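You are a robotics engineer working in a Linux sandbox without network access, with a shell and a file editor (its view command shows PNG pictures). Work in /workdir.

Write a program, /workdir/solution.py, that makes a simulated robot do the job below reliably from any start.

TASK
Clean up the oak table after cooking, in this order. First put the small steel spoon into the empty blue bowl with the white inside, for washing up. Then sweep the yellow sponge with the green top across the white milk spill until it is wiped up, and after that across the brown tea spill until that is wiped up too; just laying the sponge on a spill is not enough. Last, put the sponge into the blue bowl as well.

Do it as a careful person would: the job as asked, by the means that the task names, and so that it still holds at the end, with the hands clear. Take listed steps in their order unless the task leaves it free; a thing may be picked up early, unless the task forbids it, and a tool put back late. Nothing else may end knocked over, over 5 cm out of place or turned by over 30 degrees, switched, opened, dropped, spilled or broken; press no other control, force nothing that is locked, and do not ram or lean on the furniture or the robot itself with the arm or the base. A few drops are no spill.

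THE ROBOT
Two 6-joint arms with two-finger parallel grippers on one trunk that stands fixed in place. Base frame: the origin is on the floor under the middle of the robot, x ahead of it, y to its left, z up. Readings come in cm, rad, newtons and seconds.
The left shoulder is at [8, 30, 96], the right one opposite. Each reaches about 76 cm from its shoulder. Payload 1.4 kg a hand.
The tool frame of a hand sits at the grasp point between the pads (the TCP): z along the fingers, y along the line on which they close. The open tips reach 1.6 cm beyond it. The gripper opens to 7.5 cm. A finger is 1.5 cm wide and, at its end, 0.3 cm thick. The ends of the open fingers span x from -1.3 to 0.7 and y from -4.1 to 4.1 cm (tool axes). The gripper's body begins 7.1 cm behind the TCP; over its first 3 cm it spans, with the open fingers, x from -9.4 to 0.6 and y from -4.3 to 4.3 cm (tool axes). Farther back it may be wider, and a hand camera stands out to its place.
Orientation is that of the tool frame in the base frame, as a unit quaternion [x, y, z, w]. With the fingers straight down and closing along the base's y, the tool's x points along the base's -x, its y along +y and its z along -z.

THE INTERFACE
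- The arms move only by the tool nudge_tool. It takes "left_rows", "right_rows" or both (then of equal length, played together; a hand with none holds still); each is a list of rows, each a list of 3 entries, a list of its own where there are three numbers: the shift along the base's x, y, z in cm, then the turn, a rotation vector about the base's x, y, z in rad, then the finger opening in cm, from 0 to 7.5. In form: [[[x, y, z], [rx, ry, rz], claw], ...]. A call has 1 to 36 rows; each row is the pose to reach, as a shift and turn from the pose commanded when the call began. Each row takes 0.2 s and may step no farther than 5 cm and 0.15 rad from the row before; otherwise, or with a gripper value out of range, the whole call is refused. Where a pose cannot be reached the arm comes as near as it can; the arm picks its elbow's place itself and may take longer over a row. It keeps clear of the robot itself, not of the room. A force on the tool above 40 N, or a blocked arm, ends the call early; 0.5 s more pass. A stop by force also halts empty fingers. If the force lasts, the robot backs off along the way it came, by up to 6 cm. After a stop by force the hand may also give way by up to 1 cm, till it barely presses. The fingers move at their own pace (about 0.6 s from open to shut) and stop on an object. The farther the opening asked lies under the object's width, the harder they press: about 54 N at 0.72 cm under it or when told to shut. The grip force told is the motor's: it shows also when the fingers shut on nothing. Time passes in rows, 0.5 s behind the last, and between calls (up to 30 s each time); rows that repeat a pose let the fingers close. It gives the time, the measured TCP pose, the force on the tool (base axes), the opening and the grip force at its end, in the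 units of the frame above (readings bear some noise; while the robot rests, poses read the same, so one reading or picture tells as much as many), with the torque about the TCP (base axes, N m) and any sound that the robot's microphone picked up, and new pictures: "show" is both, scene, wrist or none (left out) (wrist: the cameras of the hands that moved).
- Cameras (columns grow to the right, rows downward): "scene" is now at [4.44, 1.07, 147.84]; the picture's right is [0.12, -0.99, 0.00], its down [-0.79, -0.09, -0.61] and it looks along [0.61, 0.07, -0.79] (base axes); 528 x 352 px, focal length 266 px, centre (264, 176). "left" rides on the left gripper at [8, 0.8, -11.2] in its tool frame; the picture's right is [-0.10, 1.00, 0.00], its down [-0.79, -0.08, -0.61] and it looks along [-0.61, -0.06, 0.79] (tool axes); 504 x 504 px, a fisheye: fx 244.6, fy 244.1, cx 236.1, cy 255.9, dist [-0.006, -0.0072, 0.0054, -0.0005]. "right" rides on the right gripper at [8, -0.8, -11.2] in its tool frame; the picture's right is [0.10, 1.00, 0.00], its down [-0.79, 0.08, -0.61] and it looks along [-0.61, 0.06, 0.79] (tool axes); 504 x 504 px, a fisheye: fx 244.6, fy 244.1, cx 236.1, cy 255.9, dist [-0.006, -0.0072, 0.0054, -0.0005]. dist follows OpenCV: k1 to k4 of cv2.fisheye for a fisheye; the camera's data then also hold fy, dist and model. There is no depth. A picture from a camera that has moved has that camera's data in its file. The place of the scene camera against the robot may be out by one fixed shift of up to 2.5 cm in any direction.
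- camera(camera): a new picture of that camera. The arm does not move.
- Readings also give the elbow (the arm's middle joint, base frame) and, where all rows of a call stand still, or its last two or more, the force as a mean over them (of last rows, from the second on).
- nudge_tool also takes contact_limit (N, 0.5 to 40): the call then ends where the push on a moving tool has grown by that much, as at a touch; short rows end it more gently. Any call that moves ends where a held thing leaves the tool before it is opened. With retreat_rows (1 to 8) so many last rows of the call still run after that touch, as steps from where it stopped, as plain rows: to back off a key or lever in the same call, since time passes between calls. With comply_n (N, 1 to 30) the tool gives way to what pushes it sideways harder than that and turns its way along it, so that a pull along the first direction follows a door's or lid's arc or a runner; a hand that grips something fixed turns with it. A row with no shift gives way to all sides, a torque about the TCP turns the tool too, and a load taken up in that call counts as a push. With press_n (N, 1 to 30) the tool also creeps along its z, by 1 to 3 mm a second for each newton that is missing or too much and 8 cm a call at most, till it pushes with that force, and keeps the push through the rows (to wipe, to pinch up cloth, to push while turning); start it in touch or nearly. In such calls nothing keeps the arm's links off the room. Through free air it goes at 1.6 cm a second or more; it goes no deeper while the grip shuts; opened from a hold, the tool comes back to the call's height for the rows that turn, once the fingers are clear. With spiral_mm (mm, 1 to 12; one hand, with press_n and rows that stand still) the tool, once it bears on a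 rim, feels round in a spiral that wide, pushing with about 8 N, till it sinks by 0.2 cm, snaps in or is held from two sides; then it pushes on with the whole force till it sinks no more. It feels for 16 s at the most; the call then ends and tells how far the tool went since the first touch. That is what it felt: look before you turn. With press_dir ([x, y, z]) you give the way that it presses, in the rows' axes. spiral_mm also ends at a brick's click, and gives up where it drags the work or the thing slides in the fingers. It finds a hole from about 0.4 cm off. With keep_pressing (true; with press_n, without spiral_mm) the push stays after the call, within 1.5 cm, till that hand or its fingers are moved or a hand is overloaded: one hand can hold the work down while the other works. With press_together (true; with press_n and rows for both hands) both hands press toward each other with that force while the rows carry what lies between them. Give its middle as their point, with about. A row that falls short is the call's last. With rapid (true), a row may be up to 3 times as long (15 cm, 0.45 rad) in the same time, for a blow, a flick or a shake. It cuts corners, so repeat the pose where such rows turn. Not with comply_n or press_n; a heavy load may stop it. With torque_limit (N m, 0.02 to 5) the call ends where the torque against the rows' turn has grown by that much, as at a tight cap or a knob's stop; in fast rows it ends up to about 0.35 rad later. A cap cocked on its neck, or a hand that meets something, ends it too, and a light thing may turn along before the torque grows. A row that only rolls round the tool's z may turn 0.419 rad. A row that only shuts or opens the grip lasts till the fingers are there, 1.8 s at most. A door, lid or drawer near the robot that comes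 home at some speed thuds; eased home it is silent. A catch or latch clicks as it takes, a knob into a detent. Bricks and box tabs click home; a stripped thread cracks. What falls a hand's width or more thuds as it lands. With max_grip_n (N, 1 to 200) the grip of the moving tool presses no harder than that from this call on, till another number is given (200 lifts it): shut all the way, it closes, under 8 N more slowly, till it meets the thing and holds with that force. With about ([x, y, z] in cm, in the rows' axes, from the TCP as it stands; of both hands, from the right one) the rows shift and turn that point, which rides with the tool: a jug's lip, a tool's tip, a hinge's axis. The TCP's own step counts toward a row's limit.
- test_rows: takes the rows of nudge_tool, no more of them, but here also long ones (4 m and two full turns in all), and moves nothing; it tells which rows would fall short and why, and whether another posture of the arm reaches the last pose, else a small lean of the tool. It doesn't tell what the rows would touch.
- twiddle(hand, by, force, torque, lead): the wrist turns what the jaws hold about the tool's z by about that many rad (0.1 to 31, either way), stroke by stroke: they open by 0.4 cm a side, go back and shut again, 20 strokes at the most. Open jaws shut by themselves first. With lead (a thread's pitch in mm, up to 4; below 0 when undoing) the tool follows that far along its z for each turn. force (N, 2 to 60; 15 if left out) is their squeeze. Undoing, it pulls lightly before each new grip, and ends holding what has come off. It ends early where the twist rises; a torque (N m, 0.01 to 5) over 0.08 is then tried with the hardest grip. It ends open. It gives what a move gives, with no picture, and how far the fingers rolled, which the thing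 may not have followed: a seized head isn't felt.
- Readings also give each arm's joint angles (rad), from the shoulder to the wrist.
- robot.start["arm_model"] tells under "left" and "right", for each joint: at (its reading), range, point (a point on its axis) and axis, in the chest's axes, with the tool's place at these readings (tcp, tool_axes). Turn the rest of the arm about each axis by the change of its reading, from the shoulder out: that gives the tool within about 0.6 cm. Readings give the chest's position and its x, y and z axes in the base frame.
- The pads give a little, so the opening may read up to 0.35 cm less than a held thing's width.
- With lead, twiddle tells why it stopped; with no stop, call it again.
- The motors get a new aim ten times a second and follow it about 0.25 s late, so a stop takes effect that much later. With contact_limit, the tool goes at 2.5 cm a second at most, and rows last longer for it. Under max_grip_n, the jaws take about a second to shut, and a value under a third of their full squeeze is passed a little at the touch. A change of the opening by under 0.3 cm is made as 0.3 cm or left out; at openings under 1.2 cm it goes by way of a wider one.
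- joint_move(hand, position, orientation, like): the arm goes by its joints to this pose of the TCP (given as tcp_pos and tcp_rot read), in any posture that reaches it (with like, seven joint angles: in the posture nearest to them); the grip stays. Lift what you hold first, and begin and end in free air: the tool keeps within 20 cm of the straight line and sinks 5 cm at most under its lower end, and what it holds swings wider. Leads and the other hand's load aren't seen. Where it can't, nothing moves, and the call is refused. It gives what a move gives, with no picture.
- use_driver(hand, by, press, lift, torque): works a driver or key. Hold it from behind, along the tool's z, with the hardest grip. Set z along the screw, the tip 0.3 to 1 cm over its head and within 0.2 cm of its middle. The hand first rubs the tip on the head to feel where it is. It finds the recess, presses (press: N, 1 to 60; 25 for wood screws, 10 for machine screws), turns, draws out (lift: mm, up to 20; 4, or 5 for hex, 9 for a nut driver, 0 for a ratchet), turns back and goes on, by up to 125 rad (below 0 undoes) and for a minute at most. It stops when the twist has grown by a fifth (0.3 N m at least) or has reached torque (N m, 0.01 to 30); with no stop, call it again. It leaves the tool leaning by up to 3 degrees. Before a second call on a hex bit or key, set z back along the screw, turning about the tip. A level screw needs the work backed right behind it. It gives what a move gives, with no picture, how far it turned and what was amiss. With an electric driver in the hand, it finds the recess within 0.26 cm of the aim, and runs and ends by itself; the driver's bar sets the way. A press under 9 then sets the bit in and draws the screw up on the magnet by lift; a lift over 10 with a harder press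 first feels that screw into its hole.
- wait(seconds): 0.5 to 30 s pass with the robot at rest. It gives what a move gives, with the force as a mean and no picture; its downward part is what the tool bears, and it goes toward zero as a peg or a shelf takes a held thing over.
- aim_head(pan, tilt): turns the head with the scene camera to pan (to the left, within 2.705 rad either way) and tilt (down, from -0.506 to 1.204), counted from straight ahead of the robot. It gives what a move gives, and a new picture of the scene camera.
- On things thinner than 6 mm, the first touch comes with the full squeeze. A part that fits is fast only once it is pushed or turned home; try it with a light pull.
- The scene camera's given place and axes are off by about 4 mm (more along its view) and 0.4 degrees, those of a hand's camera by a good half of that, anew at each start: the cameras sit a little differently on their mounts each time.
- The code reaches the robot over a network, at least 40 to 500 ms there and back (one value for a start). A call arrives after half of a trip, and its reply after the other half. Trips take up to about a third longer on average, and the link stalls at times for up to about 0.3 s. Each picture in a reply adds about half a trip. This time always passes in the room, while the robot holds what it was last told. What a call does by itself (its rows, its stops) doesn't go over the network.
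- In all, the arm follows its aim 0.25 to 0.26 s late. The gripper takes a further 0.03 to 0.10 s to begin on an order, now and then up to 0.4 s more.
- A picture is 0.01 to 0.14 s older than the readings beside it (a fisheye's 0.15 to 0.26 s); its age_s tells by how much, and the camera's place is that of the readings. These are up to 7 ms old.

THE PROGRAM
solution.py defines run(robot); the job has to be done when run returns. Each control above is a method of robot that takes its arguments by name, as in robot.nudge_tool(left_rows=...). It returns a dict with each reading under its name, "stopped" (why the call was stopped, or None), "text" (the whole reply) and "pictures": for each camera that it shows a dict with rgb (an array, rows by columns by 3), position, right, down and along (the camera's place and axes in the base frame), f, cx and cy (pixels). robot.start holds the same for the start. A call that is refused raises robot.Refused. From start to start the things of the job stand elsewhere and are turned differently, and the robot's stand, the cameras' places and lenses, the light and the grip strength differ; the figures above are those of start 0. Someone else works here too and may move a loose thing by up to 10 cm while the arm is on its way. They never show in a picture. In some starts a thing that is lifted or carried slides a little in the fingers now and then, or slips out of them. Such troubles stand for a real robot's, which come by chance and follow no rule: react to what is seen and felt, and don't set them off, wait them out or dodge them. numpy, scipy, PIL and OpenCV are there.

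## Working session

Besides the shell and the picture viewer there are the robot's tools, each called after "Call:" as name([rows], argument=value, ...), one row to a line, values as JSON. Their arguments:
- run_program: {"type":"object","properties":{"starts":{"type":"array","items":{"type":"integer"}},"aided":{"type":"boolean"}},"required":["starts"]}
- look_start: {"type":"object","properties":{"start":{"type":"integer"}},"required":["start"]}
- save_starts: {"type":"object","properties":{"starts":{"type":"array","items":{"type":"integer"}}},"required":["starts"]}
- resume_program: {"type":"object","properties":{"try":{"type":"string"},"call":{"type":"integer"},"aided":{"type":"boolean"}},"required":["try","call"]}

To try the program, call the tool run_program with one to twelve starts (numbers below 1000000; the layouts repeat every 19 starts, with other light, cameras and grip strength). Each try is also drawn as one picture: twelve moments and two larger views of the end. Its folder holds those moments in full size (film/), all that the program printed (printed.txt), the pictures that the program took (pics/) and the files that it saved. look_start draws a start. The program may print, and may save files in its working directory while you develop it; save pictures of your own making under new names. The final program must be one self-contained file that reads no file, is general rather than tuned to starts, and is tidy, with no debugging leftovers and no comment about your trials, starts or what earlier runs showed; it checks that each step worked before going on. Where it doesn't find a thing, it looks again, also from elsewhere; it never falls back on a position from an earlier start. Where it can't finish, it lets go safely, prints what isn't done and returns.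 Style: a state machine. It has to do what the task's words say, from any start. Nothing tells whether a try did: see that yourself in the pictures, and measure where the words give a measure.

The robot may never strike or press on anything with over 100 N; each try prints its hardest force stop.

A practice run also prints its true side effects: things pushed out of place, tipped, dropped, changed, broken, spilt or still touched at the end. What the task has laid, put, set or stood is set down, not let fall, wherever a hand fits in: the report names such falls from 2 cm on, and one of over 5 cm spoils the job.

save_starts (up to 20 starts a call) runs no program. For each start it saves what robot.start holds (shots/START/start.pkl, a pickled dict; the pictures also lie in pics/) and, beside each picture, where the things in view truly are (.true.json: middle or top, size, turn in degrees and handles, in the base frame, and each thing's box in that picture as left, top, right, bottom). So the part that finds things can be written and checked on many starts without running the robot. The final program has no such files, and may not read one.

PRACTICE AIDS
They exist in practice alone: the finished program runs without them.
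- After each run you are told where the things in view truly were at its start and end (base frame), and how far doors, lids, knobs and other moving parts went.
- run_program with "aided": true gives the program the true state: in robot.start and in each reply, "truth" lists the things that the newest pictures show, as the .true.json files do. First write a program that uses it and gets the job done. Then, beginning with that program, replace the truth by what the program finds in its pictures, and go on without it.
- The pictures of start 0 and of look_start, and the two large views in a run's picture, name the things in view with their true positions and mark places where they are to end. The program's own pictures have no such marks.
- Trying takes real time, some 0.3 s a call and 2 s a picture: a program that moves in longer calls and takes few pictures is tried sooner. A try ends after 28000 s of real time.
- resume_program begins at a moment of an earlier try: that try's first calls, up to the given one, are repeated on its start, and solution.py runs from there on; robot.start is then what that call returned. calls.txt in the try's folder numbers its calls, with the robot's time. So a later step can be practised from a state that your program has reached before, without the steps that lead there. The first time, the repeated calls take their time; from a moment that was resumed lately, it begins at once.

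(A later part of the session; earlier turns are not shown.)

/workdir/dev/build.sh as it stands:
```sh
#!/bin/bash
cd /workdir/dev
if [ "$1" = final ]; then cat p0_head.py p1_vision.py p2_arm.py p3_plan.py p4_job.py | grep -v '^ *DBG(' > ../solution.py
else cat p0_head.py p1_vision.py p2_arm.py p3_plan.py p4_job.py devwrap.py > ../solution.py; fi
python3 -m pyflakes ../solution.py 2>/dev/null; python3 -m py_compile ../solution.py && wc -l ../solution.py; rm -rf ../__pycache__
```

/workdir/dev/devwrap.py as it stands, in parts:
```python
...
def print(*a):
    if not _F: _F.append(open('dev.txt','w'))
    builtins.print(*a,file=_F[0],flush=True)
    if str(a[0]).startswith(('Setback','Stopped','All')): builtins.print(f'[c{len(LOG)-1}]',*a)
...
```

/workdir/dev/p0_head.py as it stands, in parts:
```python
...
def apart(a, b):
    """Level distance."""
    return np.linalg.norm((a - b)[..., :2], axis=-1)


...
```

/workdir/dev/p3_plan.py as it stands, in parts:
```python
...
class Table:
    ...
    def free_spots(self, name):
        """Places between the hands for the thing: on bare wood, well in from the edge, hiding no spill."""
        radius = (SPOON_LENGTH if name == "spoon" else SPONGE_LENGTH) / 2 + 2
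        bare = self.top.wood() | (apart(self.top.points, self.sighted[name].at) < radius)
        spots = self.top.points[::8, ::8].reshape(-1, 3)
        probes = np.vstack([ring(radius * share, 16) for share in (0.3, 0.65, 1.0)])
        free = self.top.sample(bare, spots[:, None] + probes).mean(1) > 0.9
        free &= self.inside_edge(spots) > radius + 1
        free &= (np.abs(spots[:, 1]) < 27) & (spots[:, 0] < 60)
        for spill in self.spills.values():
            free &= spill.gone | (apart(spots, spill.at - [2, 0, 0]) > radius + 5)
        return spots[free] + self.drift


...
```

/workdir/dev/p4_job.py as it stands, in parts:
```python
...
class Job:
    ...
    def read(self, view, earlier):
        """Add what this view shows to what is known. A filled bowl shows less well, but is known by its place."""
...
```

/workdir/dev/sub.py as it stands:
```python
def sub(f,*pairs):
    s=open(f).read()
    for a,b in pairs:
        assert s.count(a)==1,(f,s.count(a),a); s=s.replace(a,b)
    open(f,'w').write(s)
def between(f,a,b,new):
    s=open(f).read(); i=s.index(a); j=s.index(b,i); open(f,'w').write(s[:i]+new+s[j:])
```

```bash
cd /workdir/dev; awk '/STATE pick/{c++} c==4' ../runs/033_start75/dev.txt | head -24 | cut -c1-160; echo; awk '/STATE pick/{c++} c==1' ../runs/033_start75/dev.txt | head -36 | cut -c1-160; grep -n "seen spoon" ../runs/033_start75/dev.txt
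```

```text
STATE pick call 53 spoon
    c54 t146.6 r n17 d[16.5 47.6 -2.5] -> [ 44.63   2.58 100.51] h15 l33 F[-1.9, -3.5, -0.9] j0.96 op7.49 g0.1  
    c55 t150.7 r n17 d[-5.7 10.7 -7.2] -> [38.6  13.18 92.49] h22 l34 F[3.2, 6.3, 1.2] j1.00 op7.49 g0.1  
  # spoon score 0.91
  # look spoon [41.   13.83] 202.19 tilt 8.99 rise -1.01 sag 1.01 misfit 1.11
  look c56 spoon moved 0.3 err [-0.9   0.03] z85.6
    c57 t153.3 r n2 d[ 0.3 -0.2 -1.1] -> [38.81 13.03 91.19] h22 l35 F[4.2, 7.2, 0.8] j1.09 op7.49 g0.0  
    c58 t154.2 r n1 d[ 0.1 -0.1 -0.9] -> [38.88 12.99 90.39] h23 l36 F[4.1, 7.2, 1.9] j1.15 op7.49 g0.0  
  # spoon score 0.87
  # look spoon [40.94 13.62] 202.28 tilt 8.67 rise 0.16 sag 1.01 misfit 1.25
  look c59 spoon moved 0.2 err [-0.96 -0.18] z85.6
    c60 t157.7 r n5 d[0 0 0] -> [38.84 12.95 90.39] h23 l36 F[1.0, 1.6, -1.7] j1.16 op4.5 g0.0  
STATE grip call 60 spoon
    c61 t158.8 r n2 d[-0.  -0.2 -1.6] -> [38.87 12.89 89.41] h22 l36 F[-0.5, 1.2, 0.8] j1.20 op4.5 g0.0  
    c62 t161.1 r n8 P d[0 0 0] -> [39.02 13.   87.89] h22 l37 F[-0.1, 0.2, 1.1] j1.26 op4.5 g0.0  
    c63 t166.8 r n12 d[0 0 0] -> [38.99 12.96 87.62] h22 l36 F[-1.9, -1.6, 0.6] j1.26 op0.0 g10.4  
    c64 t168.5 r n5 d[0 0 0] -> [39.   12.96 87.62] h22 l36 F[-2.5, -1.8, 0.3] j1.26 op0.0 g11.2  
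    c65 t169.8 r n3 d[0.  0.  2.2] -> [38.85 12.69 88.73] h22 l35 F[-1.1, -3.9, -2.1] j1.21 op0.0 g10.7  
Setback: the right hand missed the spoon.
STATE recover call 65 spoon
    c66 t171.8 r n5 d[0 0 0] -> [38.86 12.75 88.84] h22 l35 F[-1.9, -2.9, -1.4] j1.21 op4.47 g0.0  
    c67 t173.9 r n7 d[0. 0. 6.] -> [39.05 12.82 94.68] h22 l36 F[2.0, 4.5, -0.3] j1.00 op4.47 g0.1  
STATE survey call 67 spoon
    c68 t178.2 r n18 d[  6.1 -12.7   6.6] -> [ 44.89   0.34 101.35] h13 l32 F[2.7, 2.2, 1.6] j0.96 op4.47 g0.0  

STATE pick call 3 spoon
    c4 t18.9 r n30 d[ 7.3 49.7 -9.3] -> [35.32  4.49 92.9 ] h79 l15 F[5.2, 5.2, 1.3] j1.11 op7.49 g0.0  
  # spoon score 0.77
  # look spoon [34.11  4.58] 76.53 tilt 3.15 rise -0.37 sag 0.0 misfit 0.85
  look c5 spoon moved 2.4 err [-0.99  0.38] z85.6
    c6 t22.7 r n4 d[-0.7  2.3 -1.8] -> [34.65  6.63 92.23] h77 l16 F[-2.6, -5.4, -0.2] j1.09 op7.49 g0.1  
    c7 t24.0 r n3 d[-0.   0.2 -2.9] -> [34.87  7.06 89.71] h77 l16 F[1.4, 0.9, 1.7] j1.14 op7.49 g0.0  
  # spoon score 0.74
  # look spoon [34.08  4.49] 76.41 tilt 3.8 rise 0.01 sag 0.0 misfit 1.0
  look c8 spoon moved 0.1 err [-1.02  0.29] z85.6
    c9 t28.2 r n5 d[0 0 0] -> [34.81  7.   89.42] h77 l15 F[1.3, 0.6, 1.2] j1.15 op4.5 g0.1  
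STATE grip call 9 spoon
    c10 t29.4 r n2 d[-0.2 -0.3 -1.6] -> [34.58  6.82 87.7 ] h76 l15 F[4.3, 4.4, 1.1] j1.21 op4.5 g0.0  
    c11 t30.6 r n3 d[ 0.7 -0.2 -0. ] -> [35.09  6.69 87.79] h76 l15 F[-4.5, -4.7, -1.4] j1.05 op4.5 g0.1  
    c12 t32.9 r n8 P d[0 0 0] -> [35.22  6.82 87.19] h77 l15 F[1.4, 2.6, 4.7] j1.07 op4.5 g0.1  
    c13 t37.2 r n12 d[0 0 0] -> [35.58  6.95 87.08] h77 l16 F[-1.7, -2.5, 3.4] j1.07 op2.39 g0.0  
    c14 t39.5 r n8 P d[0 0 0] -> [35.58  6.97 87.06] h77 l16 F[2.8, 3.1, 4.8] j1.07 op2.39 g0.1  
    c15 t43.2 r n12 d[0 0 0] -> [35.84  6.96 87.04] h77 l16 F[-0.9, -1.2, 4.6] j1.08 op1.3 g5.8  
    c16 t44.9 r n5 d[0 0 0] -> [35.87  6.96 87.04] h77 l16 F[-0.1, 0.0, 4.8] j1.08 op1.22 g48.1  
    c17 t46.1 r n3 d[0.  0.  3.2] -> [35.22  6.52 88.74] h77 l15 F[-4.1, -4.0, -2.5] j1.02 op1.22 g47.9  
    c18 t47.9 r n2 d[0. 0. 1.] -> [35.28  6.55 89.77] h76 l15 F[1.6, 1.2, 0.0] j0.97 op0.0 g43.7 stopped in row 2 (right hand): the held thing left the tool; th
Setback: the spoon slipped out of the right hand.
STATE recover call 18 spoon
    c19 t49.8 r n5 d[0 0 0] -> [35.27  6.55 89.76] h76 l15 F[0.1, 0.7, -0.1] j0.97 op4.52 g0.1  
    c20 t51.9 r n7 d[0. 0. 6.] -> [35.36  6.36 96.31] h77 l16 F[-3.6, -4.9, -2.7] j0.84 op4.52 g0.1  
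STATE survey call 20 spoon
    c21 t56.2 r n18 d[  5.8 -11.8   4.2] -> [40.98 -5.23 99.56] h57 l14 F[6.0, 5.7, 2.7] j0.96 op4.52 g0.1  
    c22 t60.2 r n17 d[-13.  -39.8   3.9] -> [ 28.37 -44.96 103.38] h-29 l17 F[0.8, 0.0, -1.8] j1.70 op4.52 g0.0  
  # bowl score 1.0 6.8
  # changed 0.0
  # spoon score 0.88
  seen bowl [ 46.22 -43.88] 8   err [-0.58 -1.38] z88.4
  seen sponge [47.79 -7.33] 26   err [ 0.19 -1.83] z86.6
  seen spoon [35.1   2.02] 80   err [-0.1  -1.98] z85.6
  spills {'milk': array([56.77,  6.22]), 'tea': array([61.36, -9.69])} left {'milk': [], 'tea': []} drift [-0.91  2.16]
  hold spoon right turn 0.0 lean 15 along 2.3 skew 0.0 True
11:  seen spoon [34.99  2.34] 79   err [-0.11 -1.86] z85.6
47:  seen spoon [35.1   2.02] 80   err [-0.1  -1.98] z85.6
72:  seen spoon [36.3  11.22] 79   err [-0.1  -1.88] z85.6
107:  seen spoon [41.42 11.99] 202   err [-0.48 -1.81] z85.6
140:  seen spoon [41.69 11.64] 207   err [-0.41 -1.86] z85.6
187:  seen spoon [ 46.11 -43.8 ] 160  in err [ 2.21 -2.3 ] z89.6
247:  seen spoon [ 46.11 -43.78] 160  in err [ 2.21 -2.28] z89.6
306:  seen spoon [ 46.11 -43.79] 160  in err [ 2.21 -2.29] z89.6
350:  seen spoon [ 45.65 -43.26] 160  in err [ 1.75 -1.76] z89.6
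```

```bash
cd /workdir/runs; python3 - <<'E'
import glob,cv2,numpy as np
ims=[]
for f in ['033_start74/pics/067_scene.png','033_start74/pics/121_scene.png','033_start53/pics/101_scene.png','033_start53/pics/157_scene.png']:
    im=cv2.resize(cv2.imread(f)[120:220,195:360],None,fx=3,fy=3,interpolation=cv2.INTER_CUBIC); ims.append(im)
cv2.imwrite('/tmp/a.png',np.vstack([np.hstack(ims[k:k+2]) for k in range(0,len(ims),2)]))
E
grep -n "seen sponge\|spills\|look c.*sponge" 033_start74/dev.txt | cut -c1-140;  awk '/STATE set_down/{c++} c==2' 033_start74/dev.txt | head -12 | cut -c1-150
```

```text
10:  seen sponge [41.65  4.84] 166   err [0.85 1.14] z86.6
12:  spills {'milk': array([62.74, 13.89]), 'tea': array([66.67, -1.56])} left {'milk': [], 'tea': []} drift [0. 0.]
48:  seen sponge [41.69  4.84] 166   err [0.89 1.14] z86.6
50:  spills {'milk': array([62.74, 13.89]), 'tea': array([66.67, -1.56])} left {'milk': [], 'tea': []} drift [-0.31 -0.71]
92:  seen sponge [41.73  4.85] 166   err [0.93 1.15] z86.6
94:  spills {'milk': array([62.74, 13.89]), 'tea': array([66.67, -1.56])} left {'milk': [], 'tea': []} drift [-0.31 -0.71]
99:  look c54 sponge moved 2.3 err [-0.93 -1.26] z86.6
103:  look c57 sponge moved 0.4 err [-1.12 -1.59] z86.6
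150:  seen sponge [54.45  7.94] 4   err [1.45 1.14] z86.6
152:  spills {'milk': array([62.74, 13.89]), 'tea': array([66.67, -1.56])} left {'milk': [0.2199999988079071], 'tea': []} drift [-0.34 -0.76
158:  look c99 sponge moved 0.9 err [0.24 0.68] z86.6
162:  look c102 sponge moved 0.3 err [0.01 0.84] z86.6
209:  seen sponge [55.36 -6.19] 20   err [1.66 0.91] z86.6
211:  spills {'milk': array([62.74, 13.89]), 'tea': array([66.67, -1.56])} left {'milk': [0.2199999988079071], 'tea': [0.07000000029802322]}
216:  look c143 sponge moved 0.8 err [0.49 0.51] z86.6
220:  look c146 sponge moved 0.2 err [0.28 0.63] z86.6
251:  seen sponge [ 49.5  -24.07] 0  in err [0.2  1.43] z90.3
253:  spills {'milk': array([62.74, 13.89]), 'tea': array([66.67, -1.56])} left {'milk': [0.2199999988079071], 'tea': [0.07000000029802322]}
STATE set_down call 89 tea
    c90 t189.4 l n13 d[-15.4 -14.1   1.4] -> [50.24  5.49 90.17] h-0 l39 F[4.1, -3.2, -0.7] j1.50 op4.0 g7.1  
    c91 t190.2 l n1 d[-0.2 -0.2 -0.6] -> [49.9   5.43 89.49] h-0 l40 F[4.7, -3.4, -0.4] j1.56 op4.0 g7.0  
    c92 t192.4 l n8 P d[0 0 0] -> [50.09  5.35 88.77] h-0 l41 F[2.5, -2.1, 2.7] j1.60 op4.0 g7.8  
    c93 t194.4 l n5 d[0 0 0] -> [50.02  5.35 88.63] h0 l41 F[2.3, -1.4, 2.8] j1.60 op7.49 g0.1  
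    c94 t196.4 l n7 d[0. 0. 6.] -> [49.85  5.47 93.25] h0 l40 F[0.5, -0.1, -3.3] j1.45 op7.49 g0.0  
STATE survey call 94 tea
    c95 t200.6 l n18 d[-21.8  39.5  11.3] -> [ 28.18  45.03 105.16] h29 l18 F[0.7, -0.3, -1.9] j1.62 op7.49 g0.1  
  # bowl score 0.99 6.8
  # changed 0.24
  # spoon score 0.34
  seen bowl [ 49.83 -24.3 ] -3   err [0.63 1.2 ] z88.4
```

View /tmp/a.png

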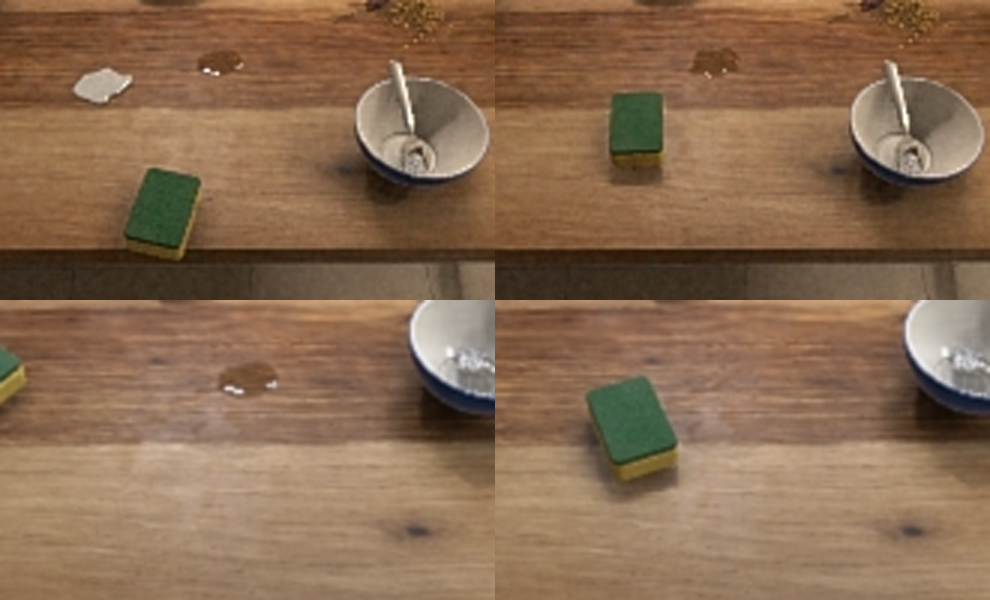

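```bash
cd /workdir/dev; cat > /tmp/s.py <<'E'
exec(open('sub.py').read())
sub('p3_plan.py',("apart(spots, spill.at - [2, 0, 0]) > radius + 5","apart(spots, spill.cells.mean(0) - [3, 0, 0]) > radius + 6"))
E
python3 /tmp/s.py; ./build.sh; python3 -c "print([(n,n%19) for n in range(200,222)])"
```

```text
1407 ../solution.py
[(200, 10), (201, 11), (202, 12), (203, 13), (204, 14), (205, 15), (206, 16), (207, 17), (208, 18), (209, 0), (210, 1), (211, 2), (212, 3), (213, 4), (214, 5), (215, 6), (216, 7), (217, 8), (218, 9), (219, 10), (220, 11), (221, 12)]
```

Call:
run_program(starts=[81,201,202,203,205,206,207,208,209,212,215,216], aided=true)

```text
start 81: the program ran to its end; ended at 306 s after 157 calls; force stops 0; side effects: none; picture: runs/034_start81/film.png
truly, at the start (base frame, cm): steel spice spoon middle [44.3, -17.2, 85.6], turned 145.0 degrees; cereal bowl middle [58.0, -35.8, 88.4], turned -55.0 degrees; sponge middle [40.1, 5.9, 86.6]; salt cup middle [65.6, 35.2, 86.8], turned -90.0 degrees; red chilli powder cup middle [69.0, 28.3, 86.8], turned -90.0 degrees; round steel masala box middle [71.1, 34.3, 86.7], turned -90.0 degrees; turmeric cup middle [69.8, 41.1, 86.8], turned -90.0 degrees; long dried red chilli middle [73.9, -31.5, 85.5], turned -90.0 degrees; coriander powder cup middle [75.7, 29.6, 86.8], turned -90.0 degrees; dry mango powder cup middle [75.6, 37.0, 86.8], turned -90.0 degrees; wooden tikki presser middle [68.0, -53.5, 90.8], turned -90.0 degrees
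truly, at the end (base frame, cm): steel spice spoon middle [55.2, -35.4, 89.6], turned 175.0 degrees; cereal bowl middle [58.0, -35.8, 88.4], turned -55.0 degrees; sponge middle [59.0, -35.5, 91.0]; salt cup middle [65.6, 35.2, 86.8], turned -90.0 degrees; wooden tikki presser middle [68.0, -53.5, 90.8], turned -90.0 degrees
[c157] All is done.

start 201: the program ran to its end; ended at 281 s after 151 calls; force stops 0; side effects: none; picture: runs/034_start201/film.png
truly, at the start (base frame, cm): steel spice spoon middle [42.1, 4.5, 85.5], turned 180.0 degrees; cereal bowl middle [51.4, -23.5, 88.4], turned -18.0 degrees; sponge middle [51.4, 16.9, 86.6]; red chilli powder cup middle [74.0, 48.3, 86.8], turned -90.0 degrees; salt cup middle [70.6, 55.2, 86.8], turned -90.0 degrees; wooden tikki presser middle [73.0, -33.5, 90.8], turned -90.0 degrees; round steel masala box middle [76.1, 54.3, 86.7], turned -90.0 degrees
truly, at the end (base frame, cm): steel spice spoon middle [48.6, -23.7, 89.5], turned -169.0 degrees; cereal bowl middle [51.4, -23.5, 88.4], turned -18.0 degrees; sponge middle [52.0, -23.3, 90.5]
[c151] All is done.

start 202: the program ran to its end; ended at 332 s after 149 calls; force stops 0; side effects: none; picture: runs/034_start202/film.png
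truly, at the start (base frame, cm): steel spice spoon middle [40.0, -13.1, 85.6], turned 153.0 degrees; cereal bowl middle [48.2, -33.6, 88.4], turned -63.0 degrees; sponge middle [39.6, 3.4, 86.6]; salt cup middle [60.6, 35.2, 86.8], turned -90.0 degrees; red chilli powder cup middle [64.0, 28.3, 86.8], turned -90.0 degrees; round steel masala box middle [66.1, 34.3, 86.7], turned -90.0 degrees; turmeric cup middle [64.8, 41.1, 86.8], turned -90.0 degrees; coriander powder cup middle [70.7, 29.6, 86.8], turned -90.0 degrees; dry mango powder cup middle [70.6, 37.0, 86.8], turned -90.0 degrees; long dried red chilli middle [68.9, -31.5, 85.5], turned -90.0 degrees; wooden tikki presser middle [63.0, -53.5, 90.8], turned -90.0 degrees; hob's higher key middle [75.0, 52.5, 90.8], slid to -0.0 (shut 0.0, open 0.2)
truly, at the end (base frame, cm): steel spice spoon middle [44.8, -33.3, 89.7], turned 176.0 degrees; cereal bowl middle [48.2, -33.6, 88.4], turned -63.0 degrees; sponge middle [48.6, -34.0, 90.4]; salt cup middle [60.6, 35.2, 86.8], turned -90.0 degrees; wooden tikki presser middle [63.0, -53.5, 90.8], turned -90.0 degrees; turmeric cup middle [64.8, 41.1, 86.8], turned -90.0 degrees; red chilli powder cup middle [64.0, 28.3, 86.8], turned -90.0 degrees; round steel masala box middle [66.1, 34.3, 86.7], turned -90.0 degrees
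truly, parts that move: hob's higher key slides from 0 (shut) to 2 (open) mm: -0 at the start, -0 to -0 on the way, -0 at the end
[c149] All is done.

start 203: the program ran to its end; ended at 304 s after 150 calls; force stops 0; side effects: none; picture: runs/034_start203/film.png
truly, at the start (base frame, cm): steel spice spoon middle [34.5, -15.1, 85.6], turned -100.0 degrees; cereal bowl middle [52.2, -23.3, 88.4], turned 54.0 degrees; sponge middle [41.6, 13.4, 86.6]; salt cup middle [65.6, 45.2, 86.8], turned -90.0 degrees; red chilli powder cup middle [69.0, 38.3, 86.8], turned -90.0 degrees; round steel masala box middle [71.1, 44.3, 86.7], turned -90.0 degrees; turmeric cup middle [69.8, 51.1, 86.8], turned -90.0 degrees; coriander powder cup middle [75.7, 39.6, 86.8], turned -90.0 degrees; wooden tikki presser middle [68.0, -43.5, 90.8], turned -90.0 degrees; dry mango powder cup middle [75.6, 47.0, 86.8], turned -90.0 degrees; long dried red chilli middle [73.9, -21.5, 85.5], turned -90.0 degrees
truly, at the end (base frame, cm): steel spice spoon middle [49.6, -23.8, 89.5], turned -170.0 degrees; cereal bowl middle [52.2, -23.3, 88.4], turned 54.0 degrees; sponge middle [52.8, -23.3, 90.5]; salt cup middle [65.6, 45.2, 86.8], turned -90.0 degrees; wooden tikki presser middle [68.0, -43.5, 90.8], turned -90.0 degrees
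[c150] All is done.

start 205: the program ran to its end; ended at 323 s after 146 calls; force stops 0; side effects: none; picture: runs/034_start205/film.png
truly, at the start (base frame, cm): steel spice spoon middle [34.2, -5.9, 85.6], turned -81.0 degrees; cereal bowl middle [59.9, -25.7, 88.4], turned 93.0 degrees; sponge middle [45.7, 21.2, 86.6]; salt cup middle [65.6, 40.2, 86.8], turned -90.0 degrees; red chilli powder cup middle [69.0, 33.3, 86.8], turned -90.0 degrees; round steel masala box middle [71.1, 39.3, 86.7], turned -90.0 degrees; long dried red chilli middle [73.9, -26.5, 85.5], turned -90.0 degrees; wooden tikki presser middle [68.0, -48.5, 90.8], turned -90.0 degrees; turmeric cup middle [69.8, 46.1, 86.8], turned -90.0 degrees; coriander powder cup middle [75.7, 34.6, 86.8], turned -90.0 degrees; dry mango powder cup middle [75.6, 42.0, 86.8], turned -90.0 degrees
truly, at the end (base frame, cm): steel spice spoon middle [57.2, -26.1, 89.5], turned -169.0 degrees; cereal bowl middle [59.9, -25.7, 88.4], turned 93.0 degrees; sponge middle [61.1, -25.9, 91.0]; salt cup middle [65.6, 40.2, 86.8], turned -90.0 degrees; wooden tikki presser middle [68.0, -48.5, 90.8], turned -90.0 degrees; turmeric cup middle [69.8, 46.1, 86.8], turned -90.0 degrees
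[c146] All is done.

start 206: the program ran to its end; ended at 285 s after 153 calls; force stops 0; side effects: none; picture: runs/034_start206/film.png
truly, at the start (base frame, cm): steel spice spoon middle [41.9, -7.7, 85.6], turned 108.0 degrees; cereal bowl middle [49.6, -30.2, 88.4], turned 36.0 degrees; sponge middle [47.7, 24.0, 86.6]; salt cup middle [70.6, 45.2, 86.8], turned -90.0 degrees; red chilli powder cup middle [74.0, 38.3, 86.8], turned -90.0 degrees; round steel masala box middle [76.1, 44.3, 86.7], turned -90.0 degrees; turmeric cup middle [74.8, 51.1, 86.8], turned -90.0 degrees; coriander powder cup middle [80.7, 39.6, 86.8], turned -90.0 degrees; wooden tikki presser middle [73.0, -43.5, 90.8], turned -90.0 degrees; dry mango powder cup middle [80.6, 47.0, 86.8], turned -90.0 degrees
truly, at the end (base frame, cm): steel spice spoon middle [52.7, -30.1, 89.6], turned 0.0 degrees; cereal bowl middle [49.6, -30.2, 88.4], turned 36.0 degrees; sponge middle [49.7, -30.1, 90.3]
truly, parts that move: hob's higher key slides from 0 (shut) to 2 (open) mm: -0 at the start, -0 to -0 on the way, -0 at the end
[c153] All is done.

start 207: the program ran to its end; ended at 425 s after 178 calls; force stops 0; side effects: none; picture: runs/034_start207/film.png
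truly, at the start (base frame, cm): steel spice spoon middle [62.1, -11.0, 85.6], turned -2.0 degrees; cereal bowl middle [49.2, -25.5, 88.4], turned -9.0 degrees; sponge middle [40.8, 3.7, 86.6]; salt cup middle [70.6, 40.2, 86.8], turned -90.0 degrees; red chilli powder cup middle [74.0, 33.3, 86.8], turned -90.0 degrees; round steel masala box middle [76.1, 39.3, 86.7], turned -90.0 degrees; turmeric cup middle [74.8, 46.1, 86.8], turned -90.0 degrees; coriander powder cup middle [80.7, 34.6, 86.8], turned -90.0 degrees; dry mango powder cup middle [80.6, 42.0, 86.8], turned -90.0 degrees
truly, at the end (base frame, cm): steel spice spoon middle [52.3, -24.6, 89.6], turned 14.0 degrees; cereal bowl middle [49.2, -25.5, 88.4], turned -9.0 degrees; sponge middle [49.1, -25.3, 90.3]
[c5] Setback: the right hand does not see the spoon as it was.
[c10] Setback: the right hand does not see the spoon as it was.
[c178] All is done.

start 208: the program ran to its end; ended at 251 s after 108 calls; force stops 0; side effects: none; picture: runs/034_start208/film.png
truly, at the start (base frame, cm): steel spice spoon middle [35.1, 4.2, 85.6], turned 78.0 degrees; cereal bowl middle [46.8, -42.5, 88.4], turned -61.0 degrees; sponge middle [47.6, -5.5, 86.6]; salt cup middle [65.6, 35.2, 86.8], turned -90.0 degrees; red chilli powder cup middle [69.0, 28.3, 86.8], turned -90.0 degrees; round steel masala box middle [71.1, 34.3, 86.7], turned -90.0 degrees; turmeric cup middle [69.8, 41.1, 86.8], turned -90.0 degrees; coriander powder cup middle [75.7, 29.6, 86.8], turned -90.0 degrees; dry mango powder cup middle [75.6, 37.0, 86.8], turned -90.0 degrees; long dried red chilli middle [73.9, -31.5, 85.5], turned -90.0 degrees; wooden tikki presser middle [68.0, -53.5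, 90.8], turned -90.0 degrees
truly, at the end (base frame, cm): steel spice spoon middle [49.6, -43.8, 89.6], turned -21.0 degrees; cereal bowl middle [46.8, -42.5, 88.4], turned -61.0 degrees; sponge middle [49.9, 1.0, 88.3]; salt cup middle [65.6, 35.2, 86.8], turned -90.0 degrees; wooden tikki presser middle [68.0, -53.5, 90.8], turned -90.0 degrees
[c82] Setback: the right hand does not see the sponge as it was.
[c86] Setback: the right hand does not see the sponge as it was.
[c90] Setback: the right hand does not see the sponge as it was.
[c94] Setback: the right hand does not see the sponge as it was.
[c98] Setback: the right hand does not see the sponge as it was.
[c102] Setback: the right hand does not see the sponge as it was.
[c106] Setback: the right hand does not see the sponge as it was.
[c108] Stopped, since there were too many attempts to wipe up the milk. Not done: wipe up the milk; wipe up the tea; put the sponge into the bowl.

start 209: the program ran to its end; ended at 340 s after 168 calls; force stops 0; side effects: none; picture: runs/034_start209/film.png
truly, at the start (base frame, cm): steel spice spoon middle [43.5, 3.7, 85.6], turned 16.0 degrees; cereal bowl middle [50.5, -25.2, 88.4], turned -78.0 degrees; sponge middle [48.3, 24.6, 86.6]; salt cup middle [70.6, 45.2, 86.8], turned -90.0 degrees; red chilli powder cup middle [74.0, 38.3, 86.8], turned -90.0 degrees; round steel masala box middle [76.1, 44.3, 86.7], turned -90.0 degrees; turmeric cup middle [74.8, 51.1, 86.8], turned -90.0 degrees; coriander powder cup middle [80.7, 39.6, 86.8], turned -90.0 degrees; dry mango powder cup middle [80.6, 47.0, 86.8], turned -90.0 degrees; wooden tikki presser middle [73.0, -43.5, 90.8], turned -90.0 degrees
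truly, at the end (base frame, cm): steel spice spoon middle [53.4, -24.6, 89.6], turned 17.0 degrees; cereal bowl middle [50.5, -25.2, 88.4], turned -78.0 degrees; sponge middle [50.5, -25.2, 90.3]
[c19] Setback: the spoon slipped out of the right hand.
[c168] All is done.

start 212: the program ran to its end; ended at 343 s after 165 calls; force stops 0; side effects: none; picture: runs/034_start212/film.png
truly, at the start (base frame, cm): steel spice spoon middle [50.9, -16.4, 85.6], turned -53.0 degrees; cereal bowl middle [51.2, -34.6, 88.4], turned -33.0 degrees; sponge middle [44.0, 5.8, 86.6]; salt cup middle [65.6, 40.2, 86.8], turned -90.0 degrees; red chilli powder cup middle [69.0, 33.3, 86.8], turned -90.0 degrees; round steel masala box middle [71.1, 39.3, 86.7], turned -90.0 degrees; turmeric cup middle [69.8, 46.1, 86.8], turned -90.0 degrees; coriander powder cup middle [75.7, 34.6, 86.8], turned -90.0 degrees; dry mango powder cup middle [75.6, 42.0, 86.8], turned -90.0 degrees; wooden tikki presser middle [68.0, -48.5, 90.8], turned -90.0 degrees; long dried red chilli middle [73.9, -26.5, 85.5], turned -90.0 degrees
truly, at the end (base frame, cm): steel spice spoon middle [54.5, -35.1, 89.7], turned -11.0 degrees; cereal bowl middle [51.2, -34.6, 88.4], turned -33.0 degrees; sponge middle [51.4, -34.6, 90.2]; salt cup middle [65.6, 40.2, 86.8], turned -90.0 degrees; wooden tikki presser middle [68.0, -48.5, 90.8], turned -90.0 degrees
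truly, parts that move: hob's higher key slides from 0 (shut) to 2 (open) mm: -0 at the start, -0 to -0 on the way, -0 at the end
[c15] Setback: the right hand missed the spoon.
[c165] All is done.

start 215: the program ran to its end; ended at 335 s after 160 calls; force stops 0; side effects: none; picture: runs/034_start215/film.png
truly, at the start (base frame, cm): steel spice spoon middle [39.1, -7.1, 85.6], turned -85.0 degrees; cereal bowl middle [55.9, -34.7, 88.4], turned -158.0 degrees; sponge middle [50.7, 5.2, 86.6]; salt cup middle [70.6, 40.2, 86.8], turned -90.0 degrees; red chilli powder cup middle [74.0, 33.3, 86.8], turned -90.0 degrees; wooden tikki presser middle [73.0, -48.5, 90.8], turned -90.0 degrees; round steel masala box middle [76.1, 39.3, 86.7], turned -90.0 degrees; long dried red chilli middle [78.9, -26.5, 85.5], turned -90.0 degrees; turmeric cup middle [74.8, 46.1, 86.8], turned -90.0 degrees; coriander powder cup middle [80.7, 34.6, 86.8], turned -90.0 degrees; dry mango powder cup middle [80.6, 42.0, 86.8], turned -90.0 degrees
truly, at the end (base frame, cm): steel spice spoon middle [53.3, -34.2, 89.5], turned 170.0 degrees; cereal bowl middle [55.9, -34.7, 88.4], turned -158.0 degrees; sponge middle [56.6, -34.6, 90.6]
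[c160] All is done.

start 216: the program ran to its end; ended at 319 s after 145 calls; force stops 0; side effects: none; picture: runs/034_start216/film.png
truly, at the start (base frame, cm): steel spice spoon middle [33.6, -15.2, 85.6], turned -82.0 degrees; cereal bowl middle [49.5, -13.8, 88.4], turned 71.0 degrees; sponge middle [40.4, 10.6, 86.6]; red chilli powder cup middle [64.0, 38.3, 86.8], turned -90.0 degrees; salt cup middle [60.6, 45.2, 86.8], turned -90.0 degrees; wooden tikki presser middle [63.0, -43.5, 90.8], turned -90.0 degrees; long dried red chilli middle [68.9, -21.5, 85.5], turned -90.0 degrees; round steel masala box middle [66.1, 44.3, 86.7], turned -90.0 degrees; coriander powder cup middle [70.7, 39.6, 86.8], turned -90.0 degrees; turmeric cup middle [64.8, 51.1, 86.8], turned -90.0 degrees; dry mango powder cup middle [70.6, 47.0, 86.8], turned -90.0 degrees; curled dried red chilli middle [79.3, -21.4, 85.7], turned -90.0 degrees; round wooden board middle [68.0, -61.0, 86.0], turned -70.0 degrees; boiled round knobbed arbi middle [77.5, 9.2, 88.4]; leaf-shaped steel bowl middle [78.0, 9.8, 87.6], turned -90.0 degrees; boiled oval cream arbi middle [80.3, 13.4, 87.1]
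truly, at the end (base frame, cm): steel spice spoon middle [47.0, -14.8, 89.5], turned -160.0 degrees; cereal bowl middle [49.5, -13.8, 88.4], turned 71.0 degrees; sponge middle [49.9, -13.5, 90.5]; salt cup middle [60.6, 45.2, 86.8], turned -90.0 degrees; wooden tikki presser middle [63.0, -43.5, 90.8], turned -90.0 degrees; red chilli powder cup middle [64.0, 38.3, 86.8], turned -90.0 degrees; turmeric cup middle [64.8, 51.1, 86.8], turned -90.0 degrees; round steel masala box middle [66.1, 44.3, 86.7], turned -90.0 degrees
[c145] All is done.
```

```bash
cd /workdir/runs/034_start208; awk '/STATE pick/{c++} c>=2' dev.txt | head -90 | cut -c1-150; ls pics | tr '\n' ' '
```

```text
STATE pick call 32 milk
    c33 t69.9 r n16 d[18.4 38.1 -7.4] -> [46.33 -7.05 96.54] h26 l46 F[1.0, 0.1, 1.6] j1.82 op7.46 g0.1  
  # look sponge [47.28 -6.  ] 27.37 tilt 4.73 rise -0.89 sag 0.0 misfit 0.65
  look c34 sponge moved 0.8 err [-0.32 -0.5 ] z86.6
    c35 t71.2 r n2 d[-0.8  0.1 -1.7] -> [45.49 -7.   94.78] h27 l45 F[0.8, -0.7, 2.2] j1.88 op7.46 g0.0  
    c36 t72.2 r n2 d[ 0.   0.1 -1.6] -> [45.54 -6.86 93.25] h27 l45 F[0.4, -0.7, 2.1] j1.92 op7.46 g0.0  
    c37 t73.1 r n2 d[-0.  -0.1 -1.8] -> [45.51 -6.88 91.49] h27 l45 F[0.0, 0.5, 1.2] j1.96 op7.46 g0.1  
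  # look sponge [47.19 -6.  ] 27.51 tilt 4.72 rise -0.62 sag 0.0 misfit 0.94
  look c38 sponge moved 0.1 err [-0.41 -0.5 ] z86.6
STATE grip call 38 milk
    c39 t74.4 r n2 d[-0.1 -0.  -1.8] -> [45.57 -6.71 90.06] h28 l46 F[0.1, 0.6, 2.1] j2.00 op7.46 g0.1  
    c40 t75.5 r n3 d[-0.2 -0.2 -2.3] -> [45.84 -6.49 88.64] h28 l47 F[-1.2, 0.1, 4.7] j2.04 op7.46 g0.6  
    c41 t77.7 r n8 P d[0 0 0] -> [45.66 -6.37 87.62] h28 l46 F[-0.4, 1.4, 3.1] j2.05 op7.46 g0.0  
    c42 t78.7 r n2 d[0.  0.  1.3] -> [45.17 -6.8  87.35] h28 l44 F[1.2, 2.2, -2.0] j2.05 op7.46 g0.1  
    c43 t79.7 r n2 d[0.  0.  1.1] -> [44.74 -7.1  87.99] h28 l43 F[-0.1, -0.2, -3.4] j2.03 op7.46 g0.0  
    c44 t80.6 r n2 d[0.  0.  0.4] -> [44.9  -7.06 88.5 ] h28 l43 F[-1.7, -0.1, -2.9] j2.02 op7.46 g0.0  
    c45 t87.0 r n12 d[0 0 0] -> [45.11 -7.08 88.77] h28 l44 F[2.6, 1.7, -0.7] j2.01 op2.62 g4.5  
    c46 t88.1 r n3 d[0.  0.  3.2] -> [44.97 -7.19 91.62] h28 l43 F[-1.0, -0.6, -2.6] j1.95 op2.62 g5.2  
STATE wipe call 46 milk
    c47 t90.1 r n7 d[11.4  8.9 -0.9] -> [56.69  1.47 92.02] h29 l47 F[-7.0, -4.3, -1.4] j1.18 op2.62 g4.9  
    c48 t91.1 r n2 d[-0.3  0.2 -1.3] -> [56.46  1.63 90.69] h30 l45 F[1.6, 0.6, 1.3] j1.18 op2.62 g5.5  
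    c49 t92.1 r n2 d[-0.1  0.1 -1.7] -> [56.45  1.8  89.47] h30 l45 F[-0.7, -0.5, 2.0] j1.20 op2.62 g4.7  
    c50 t94.2 r n8 P d[0 0 0] -> [56.68  2.01 88.35] h30 l46 F[-0.6, -1.1, 2.9] j1.24 op2.62 g5.3  
    c51 t100.8 r n30 P d[ 0.5 -0.9  0. ] -> [57.45  5.66 87.51] h35 l54 F[1.2, 6.3, 5.8] j1.28 op2.33 g6.9  
    c52 t102.0 r n3 d[0.  0.  3.2] -> [57.23  3.89 87.89] h33 l50 F[-0.1, 3.7, 1.4] j1.26 op2.33 g6.0  
    c53 t103.2 r n3 d[0.  0.  2.3] -> [56.85  2.49 88.43] h32 l47 F[2.7, 3.5, -1.7] j1.23 op2.33 g6.0  
    c54 t104.1 r n2 d[0.  0.  1.8] -> [56.34  1.63 88.82] h31 l44 F[0.7, 2.5, -2.7] j1.19 op2.33 g5.7  
    c55 t105.1 r n2 d[0.  0.  1.4] -> [56.39  1.31 90.01] h31 l43 F[-3.1, -0.4, -3.9] j1.15 op2.33 g6.0  
    c56 t107.1 r n7 d[-8.5 10.3  0.7] -> [48.22 11.36 91.39] h30 l46 F[1.7, 1.5, -1.0] j1.18 op2.33 g6.0  
    c57 t108.0 r n2 d[-0.3  0.3 -1.2] -> [48.08 11.47 90.94] h30 l46 F[4.0, 3.8, 0.6] j1.20 op2.33 g5.7  
    c58 t109.0 r n2 d[-0.2  0.2 -1.9] -> [48.05 11.62 89.9 ] h30 l46 F[-0.9, -1.9, 2.7] j1.23 op2.33 g5.6  
    c59 t111.2 r n8 P d[0 0 0] -> [48.13 11.9  88.23] h30 l47 F[0.6, 0.2, 3.7] j1.28 op2.33 g6.1  
    c60 t118.2 r n30 P d[-0.5  0.9  0. ] -> [50.54 11.14 86.8 ] h25 l52 F[-1.2, -7.1, 4.9] j1.31 op1.92 g6.2  
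    c61 t119.4 r n3 d[0.  0.  3.2] -> [49.18 11.86 87.41] h27 l49 F[-1.4, -4.0, -0.8] j1.26 op1.92 g6.9  
    c62 t120.6 r n3 d[0.  0.  2.1] -> [48.29 12.14 88.13] h28 l47 F[3.3, 2.3, -0.6] j1.22 op1.92 g6.9  
    c63 t121.5 r n2 d[0.  0.  1.4] -> [47.77 12.12 88.65] h29 l45 F[0.7, -2.0, -2.4] j1.19 op1.92 g7.0  
    c64 t123.7 r n8 d[10.7 -9.2  2.1] -> [57.86  3.52 92.1 ] h31 l46 F[-6.2, -4.7, -1.6] j0.98 op1.92 g7.1  
    c65 t124.7 r n2 d[ 0.6 -0.6 -1.4] -> [58.02  3.1  90.45] h30 l45 F[-5.6, -4.2, -1.5] j0.98 op1.92 g6.7  
    c66 t125.7 r n2 d[ 0.5 -0.2 -1.4] -> [58.77  3.01 89.49] h30 l45 F[4.9, 3.2, 2.3] j0.98 op1.92 g7.0  
    c67 t127.8 r n8 P d[0 0 0] -> [59.09  3.07 88.37] h30 l47 F[0.4, -0.3, 2.5] j1.03 op1.92 g7.0  
    c68 t134.4 r n30 P d[ 0.5 -0.9  0. ] -> [59.41  6.74 86.98] h35 l53 F[2.6, 7.4, 4.2] j1.09 op1.92 g7.2  
    c69 t135.6 r n3 d[0.  0.  3.2] -> [59.53  4.49 87.25] h33 l50 F[-4.8, -0.7, 0.2] j1.07 op1.9 g6.3  
    c70 t136.7 r n3 d[0.  0.  2.4] -> [59.43  3.09 88.2 ] h31 l47 F[-1.9, -0.2, -1.2] j1.02 op1.92 g5.9  
    c71 t137.7 r n2 d[0.  0.  1.5] -> [59.25  2.39 88.67] h30 l45 F[-2.3, -1.4, -2.0] j0.99 op1.92 g5.6  
    c72 t138.7 r n2 d[0. 0. 1.] -> [59.02  1.89 89.07] h30 l44 F[0.5, 1.5, -3.4] j0.96 op1.92 g6.2  
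STATE set_down call 72 tea
    c73 t141.3 r n8 d[-14.1  -6.1   1.7] -> [45.46 -4.67 91.67] h39 l45 F[3.8, 2.6, 0.4] j1.91 op1.92 g6.1  
    c74 t142.3 r n2 d[-0.5  0.4 -1.3] -> [45.   -4.24 90.86] h40 l46 F[0.6, 0.0, 1.5] j1.95 op1.92 g6.4  
    c75 t143.2 r n2 d[-0.1 -0.  -1.8] -> [44.96 -4.12 89.5 ] h40 l46 F[0.8, -0.1, 2.3] j1.97 op1.92 g5.6  
    c76 t145.4 r n8 P d[0 0 0] -> [45.2  -3.92 88.27] h40 l47 F[-0.3, -1.3, 3.6] j2.00 op1.92 g5.9  
    c77 t147.4 r n5 d[0 0 0] -> [45.07 -4.01 87.8 ] h41 l46 F[0.5, -1.0, 1.5] j2.01 op7.49 g0.0  
    c78 t149.3 r n7 d[0. 0. 6.] -> [44.76 -4.22 92.39] h40 l45 F[0.7, -0.3, -1.5] j1.89 op7.49 g0.1  
STATE survey call 78 tea
    c79 t153.5 r n18 d[-16.8 -40.8  11.6] -> [ 28.12 -44.78 104.6 ] h-28 l17 F[-1.6, 2.3, -4.0] j1.65 op7.49 g0.0  
  # bowl score 0.99 6.8
  # changed 0.4
  # spoon score 0.5
  seen bowl [ 47.54 -43.46] 1   err [ 0.74 -0.96] z88.4
  seen sponge [53.09 -0.34] 58   err [ 3.19 -1.34] z88.3
  seen spoon [ 47.54 -43.46] 340  in err [-2.06  0.34] z89.6
  spills {'milk': array([58.1 ,  3.69]), 'tea': array([62.39, -9.56])} left {'milk': [1.4299999475479126], 'tea': []} drift [-1.54  1.03]
  hold sponge right turn 0.0 lean 40 along 0.0 skew 0.0 True
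STATE pick call 80 milk
    c81 t162.0 r n20 d[22.6 44.1 -9.6] -> [50.72 -0.95 95.93] h56 l41 F[0.7, -0.3, 1.6] j1.25 op7.49 g0.0  
Setback: the right hand does not see the sponge as it was.
STATE recover call 82 milk
STATE survey call 82 milk
    c83 t168.0 r n19 d[-22.7 -44.    7.1] -> [ 27.99 -44.64 101.9 ] h-28 l17 F[0.9, 0.5, -1.5] j1.77 op7.49 g0.1  
  # bowl score 0.99 6.8
  # changed 0.42
  # spoon score 0.51
  seen bowl [ 47.55 -43.47] 3   err [ 0.75 -0.97] z88.4
  seen sponge [53.18 -0.25] 59   err [ 3.28 -1.25] z88.3
  seen spoon [ 47.55 -43.47] 340  in err [-2.05  0.33] z89.6
  spills {'milk': array([58.1 ,  3.69]), 'tea': array([62.39, -9.56])} left {'milk': [1.4299999475479126], 'tea': []} drift [-1.54  1.03]
  hold sponge right turn 0.0 lean 40 along 0.0 skew 0.0 True
STATE pick call 84 milk
    c85 t176.4 r n20 d[22.8 44.1 -6.9] -> [50.89 -0.91 95.65] h57 l41 F[3.5, 1.0, 2.3] j1.23 op7.49 g0.1  
Setback: the right hand does not see the sponge as it was.
STATE recover call 86 milk
STATE survey call 86 milk
    c87 t181.8 r n19 d[-22.9 -44.1   7.3] -> [ 27.87 -44.6  102.3 ] h-28 l16 F[0.4, 0.6, -3.1] j1.75 op7.49 g0.0  
  # bowl score 0.99 6.8
  # changed 0.42
  # spoon score 0.49
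  seen bowl [ 47.53 -43.45] 0   err [ 0.73 -0.95] z88.4
  seen sponge [53.06 -0.34] 58   err [ 3.16 -1.34] z88.3
  seen spoon [ 47.53 -43.45] 340  in err [-2.07  0.35] z89.6
  spills {'milk': array([58.1 ,  3.69]), 'tea': array([62.39, -9.56])} left {'milk': [1.4299999475479126], 'tea': []} drift [-1.54  1.03]
  hold sponge right turn 0.0 lean 40 along 0.0 skew 0.0 True
000_left.json 000_left.png 000_right.json 000_right.png 000_scene.json 000_scene.png 004_scene.json 004_scene.png 008_right.json 008_right.png 012_right.json 012_right.png 028_right.json 028_right.png 032_right.json 032_right.png 036_right.json 036_right.png 041_scene.json 041_scene.png 044_right.json 044_right.png 048_right.json 048_right.png 101_scene.json 101_scene.png 103_right.json 103_right.png 106_scene.json 106_scene.png 108_right.json 108_right.png 111_scene.json 111_scene.png 113_right.json 113_right.png 116_scene.json 116_scene.png 118_right.json 118_right.png 121_scene.json 121_scene.png 123_right.json 123_right.png 126_scene.json 126_scene.png 128_right.json 128_right.png 131_scene.json 131_scene.png 133_right.json 133_right.png 136_scene.json 136_scene.png 
```

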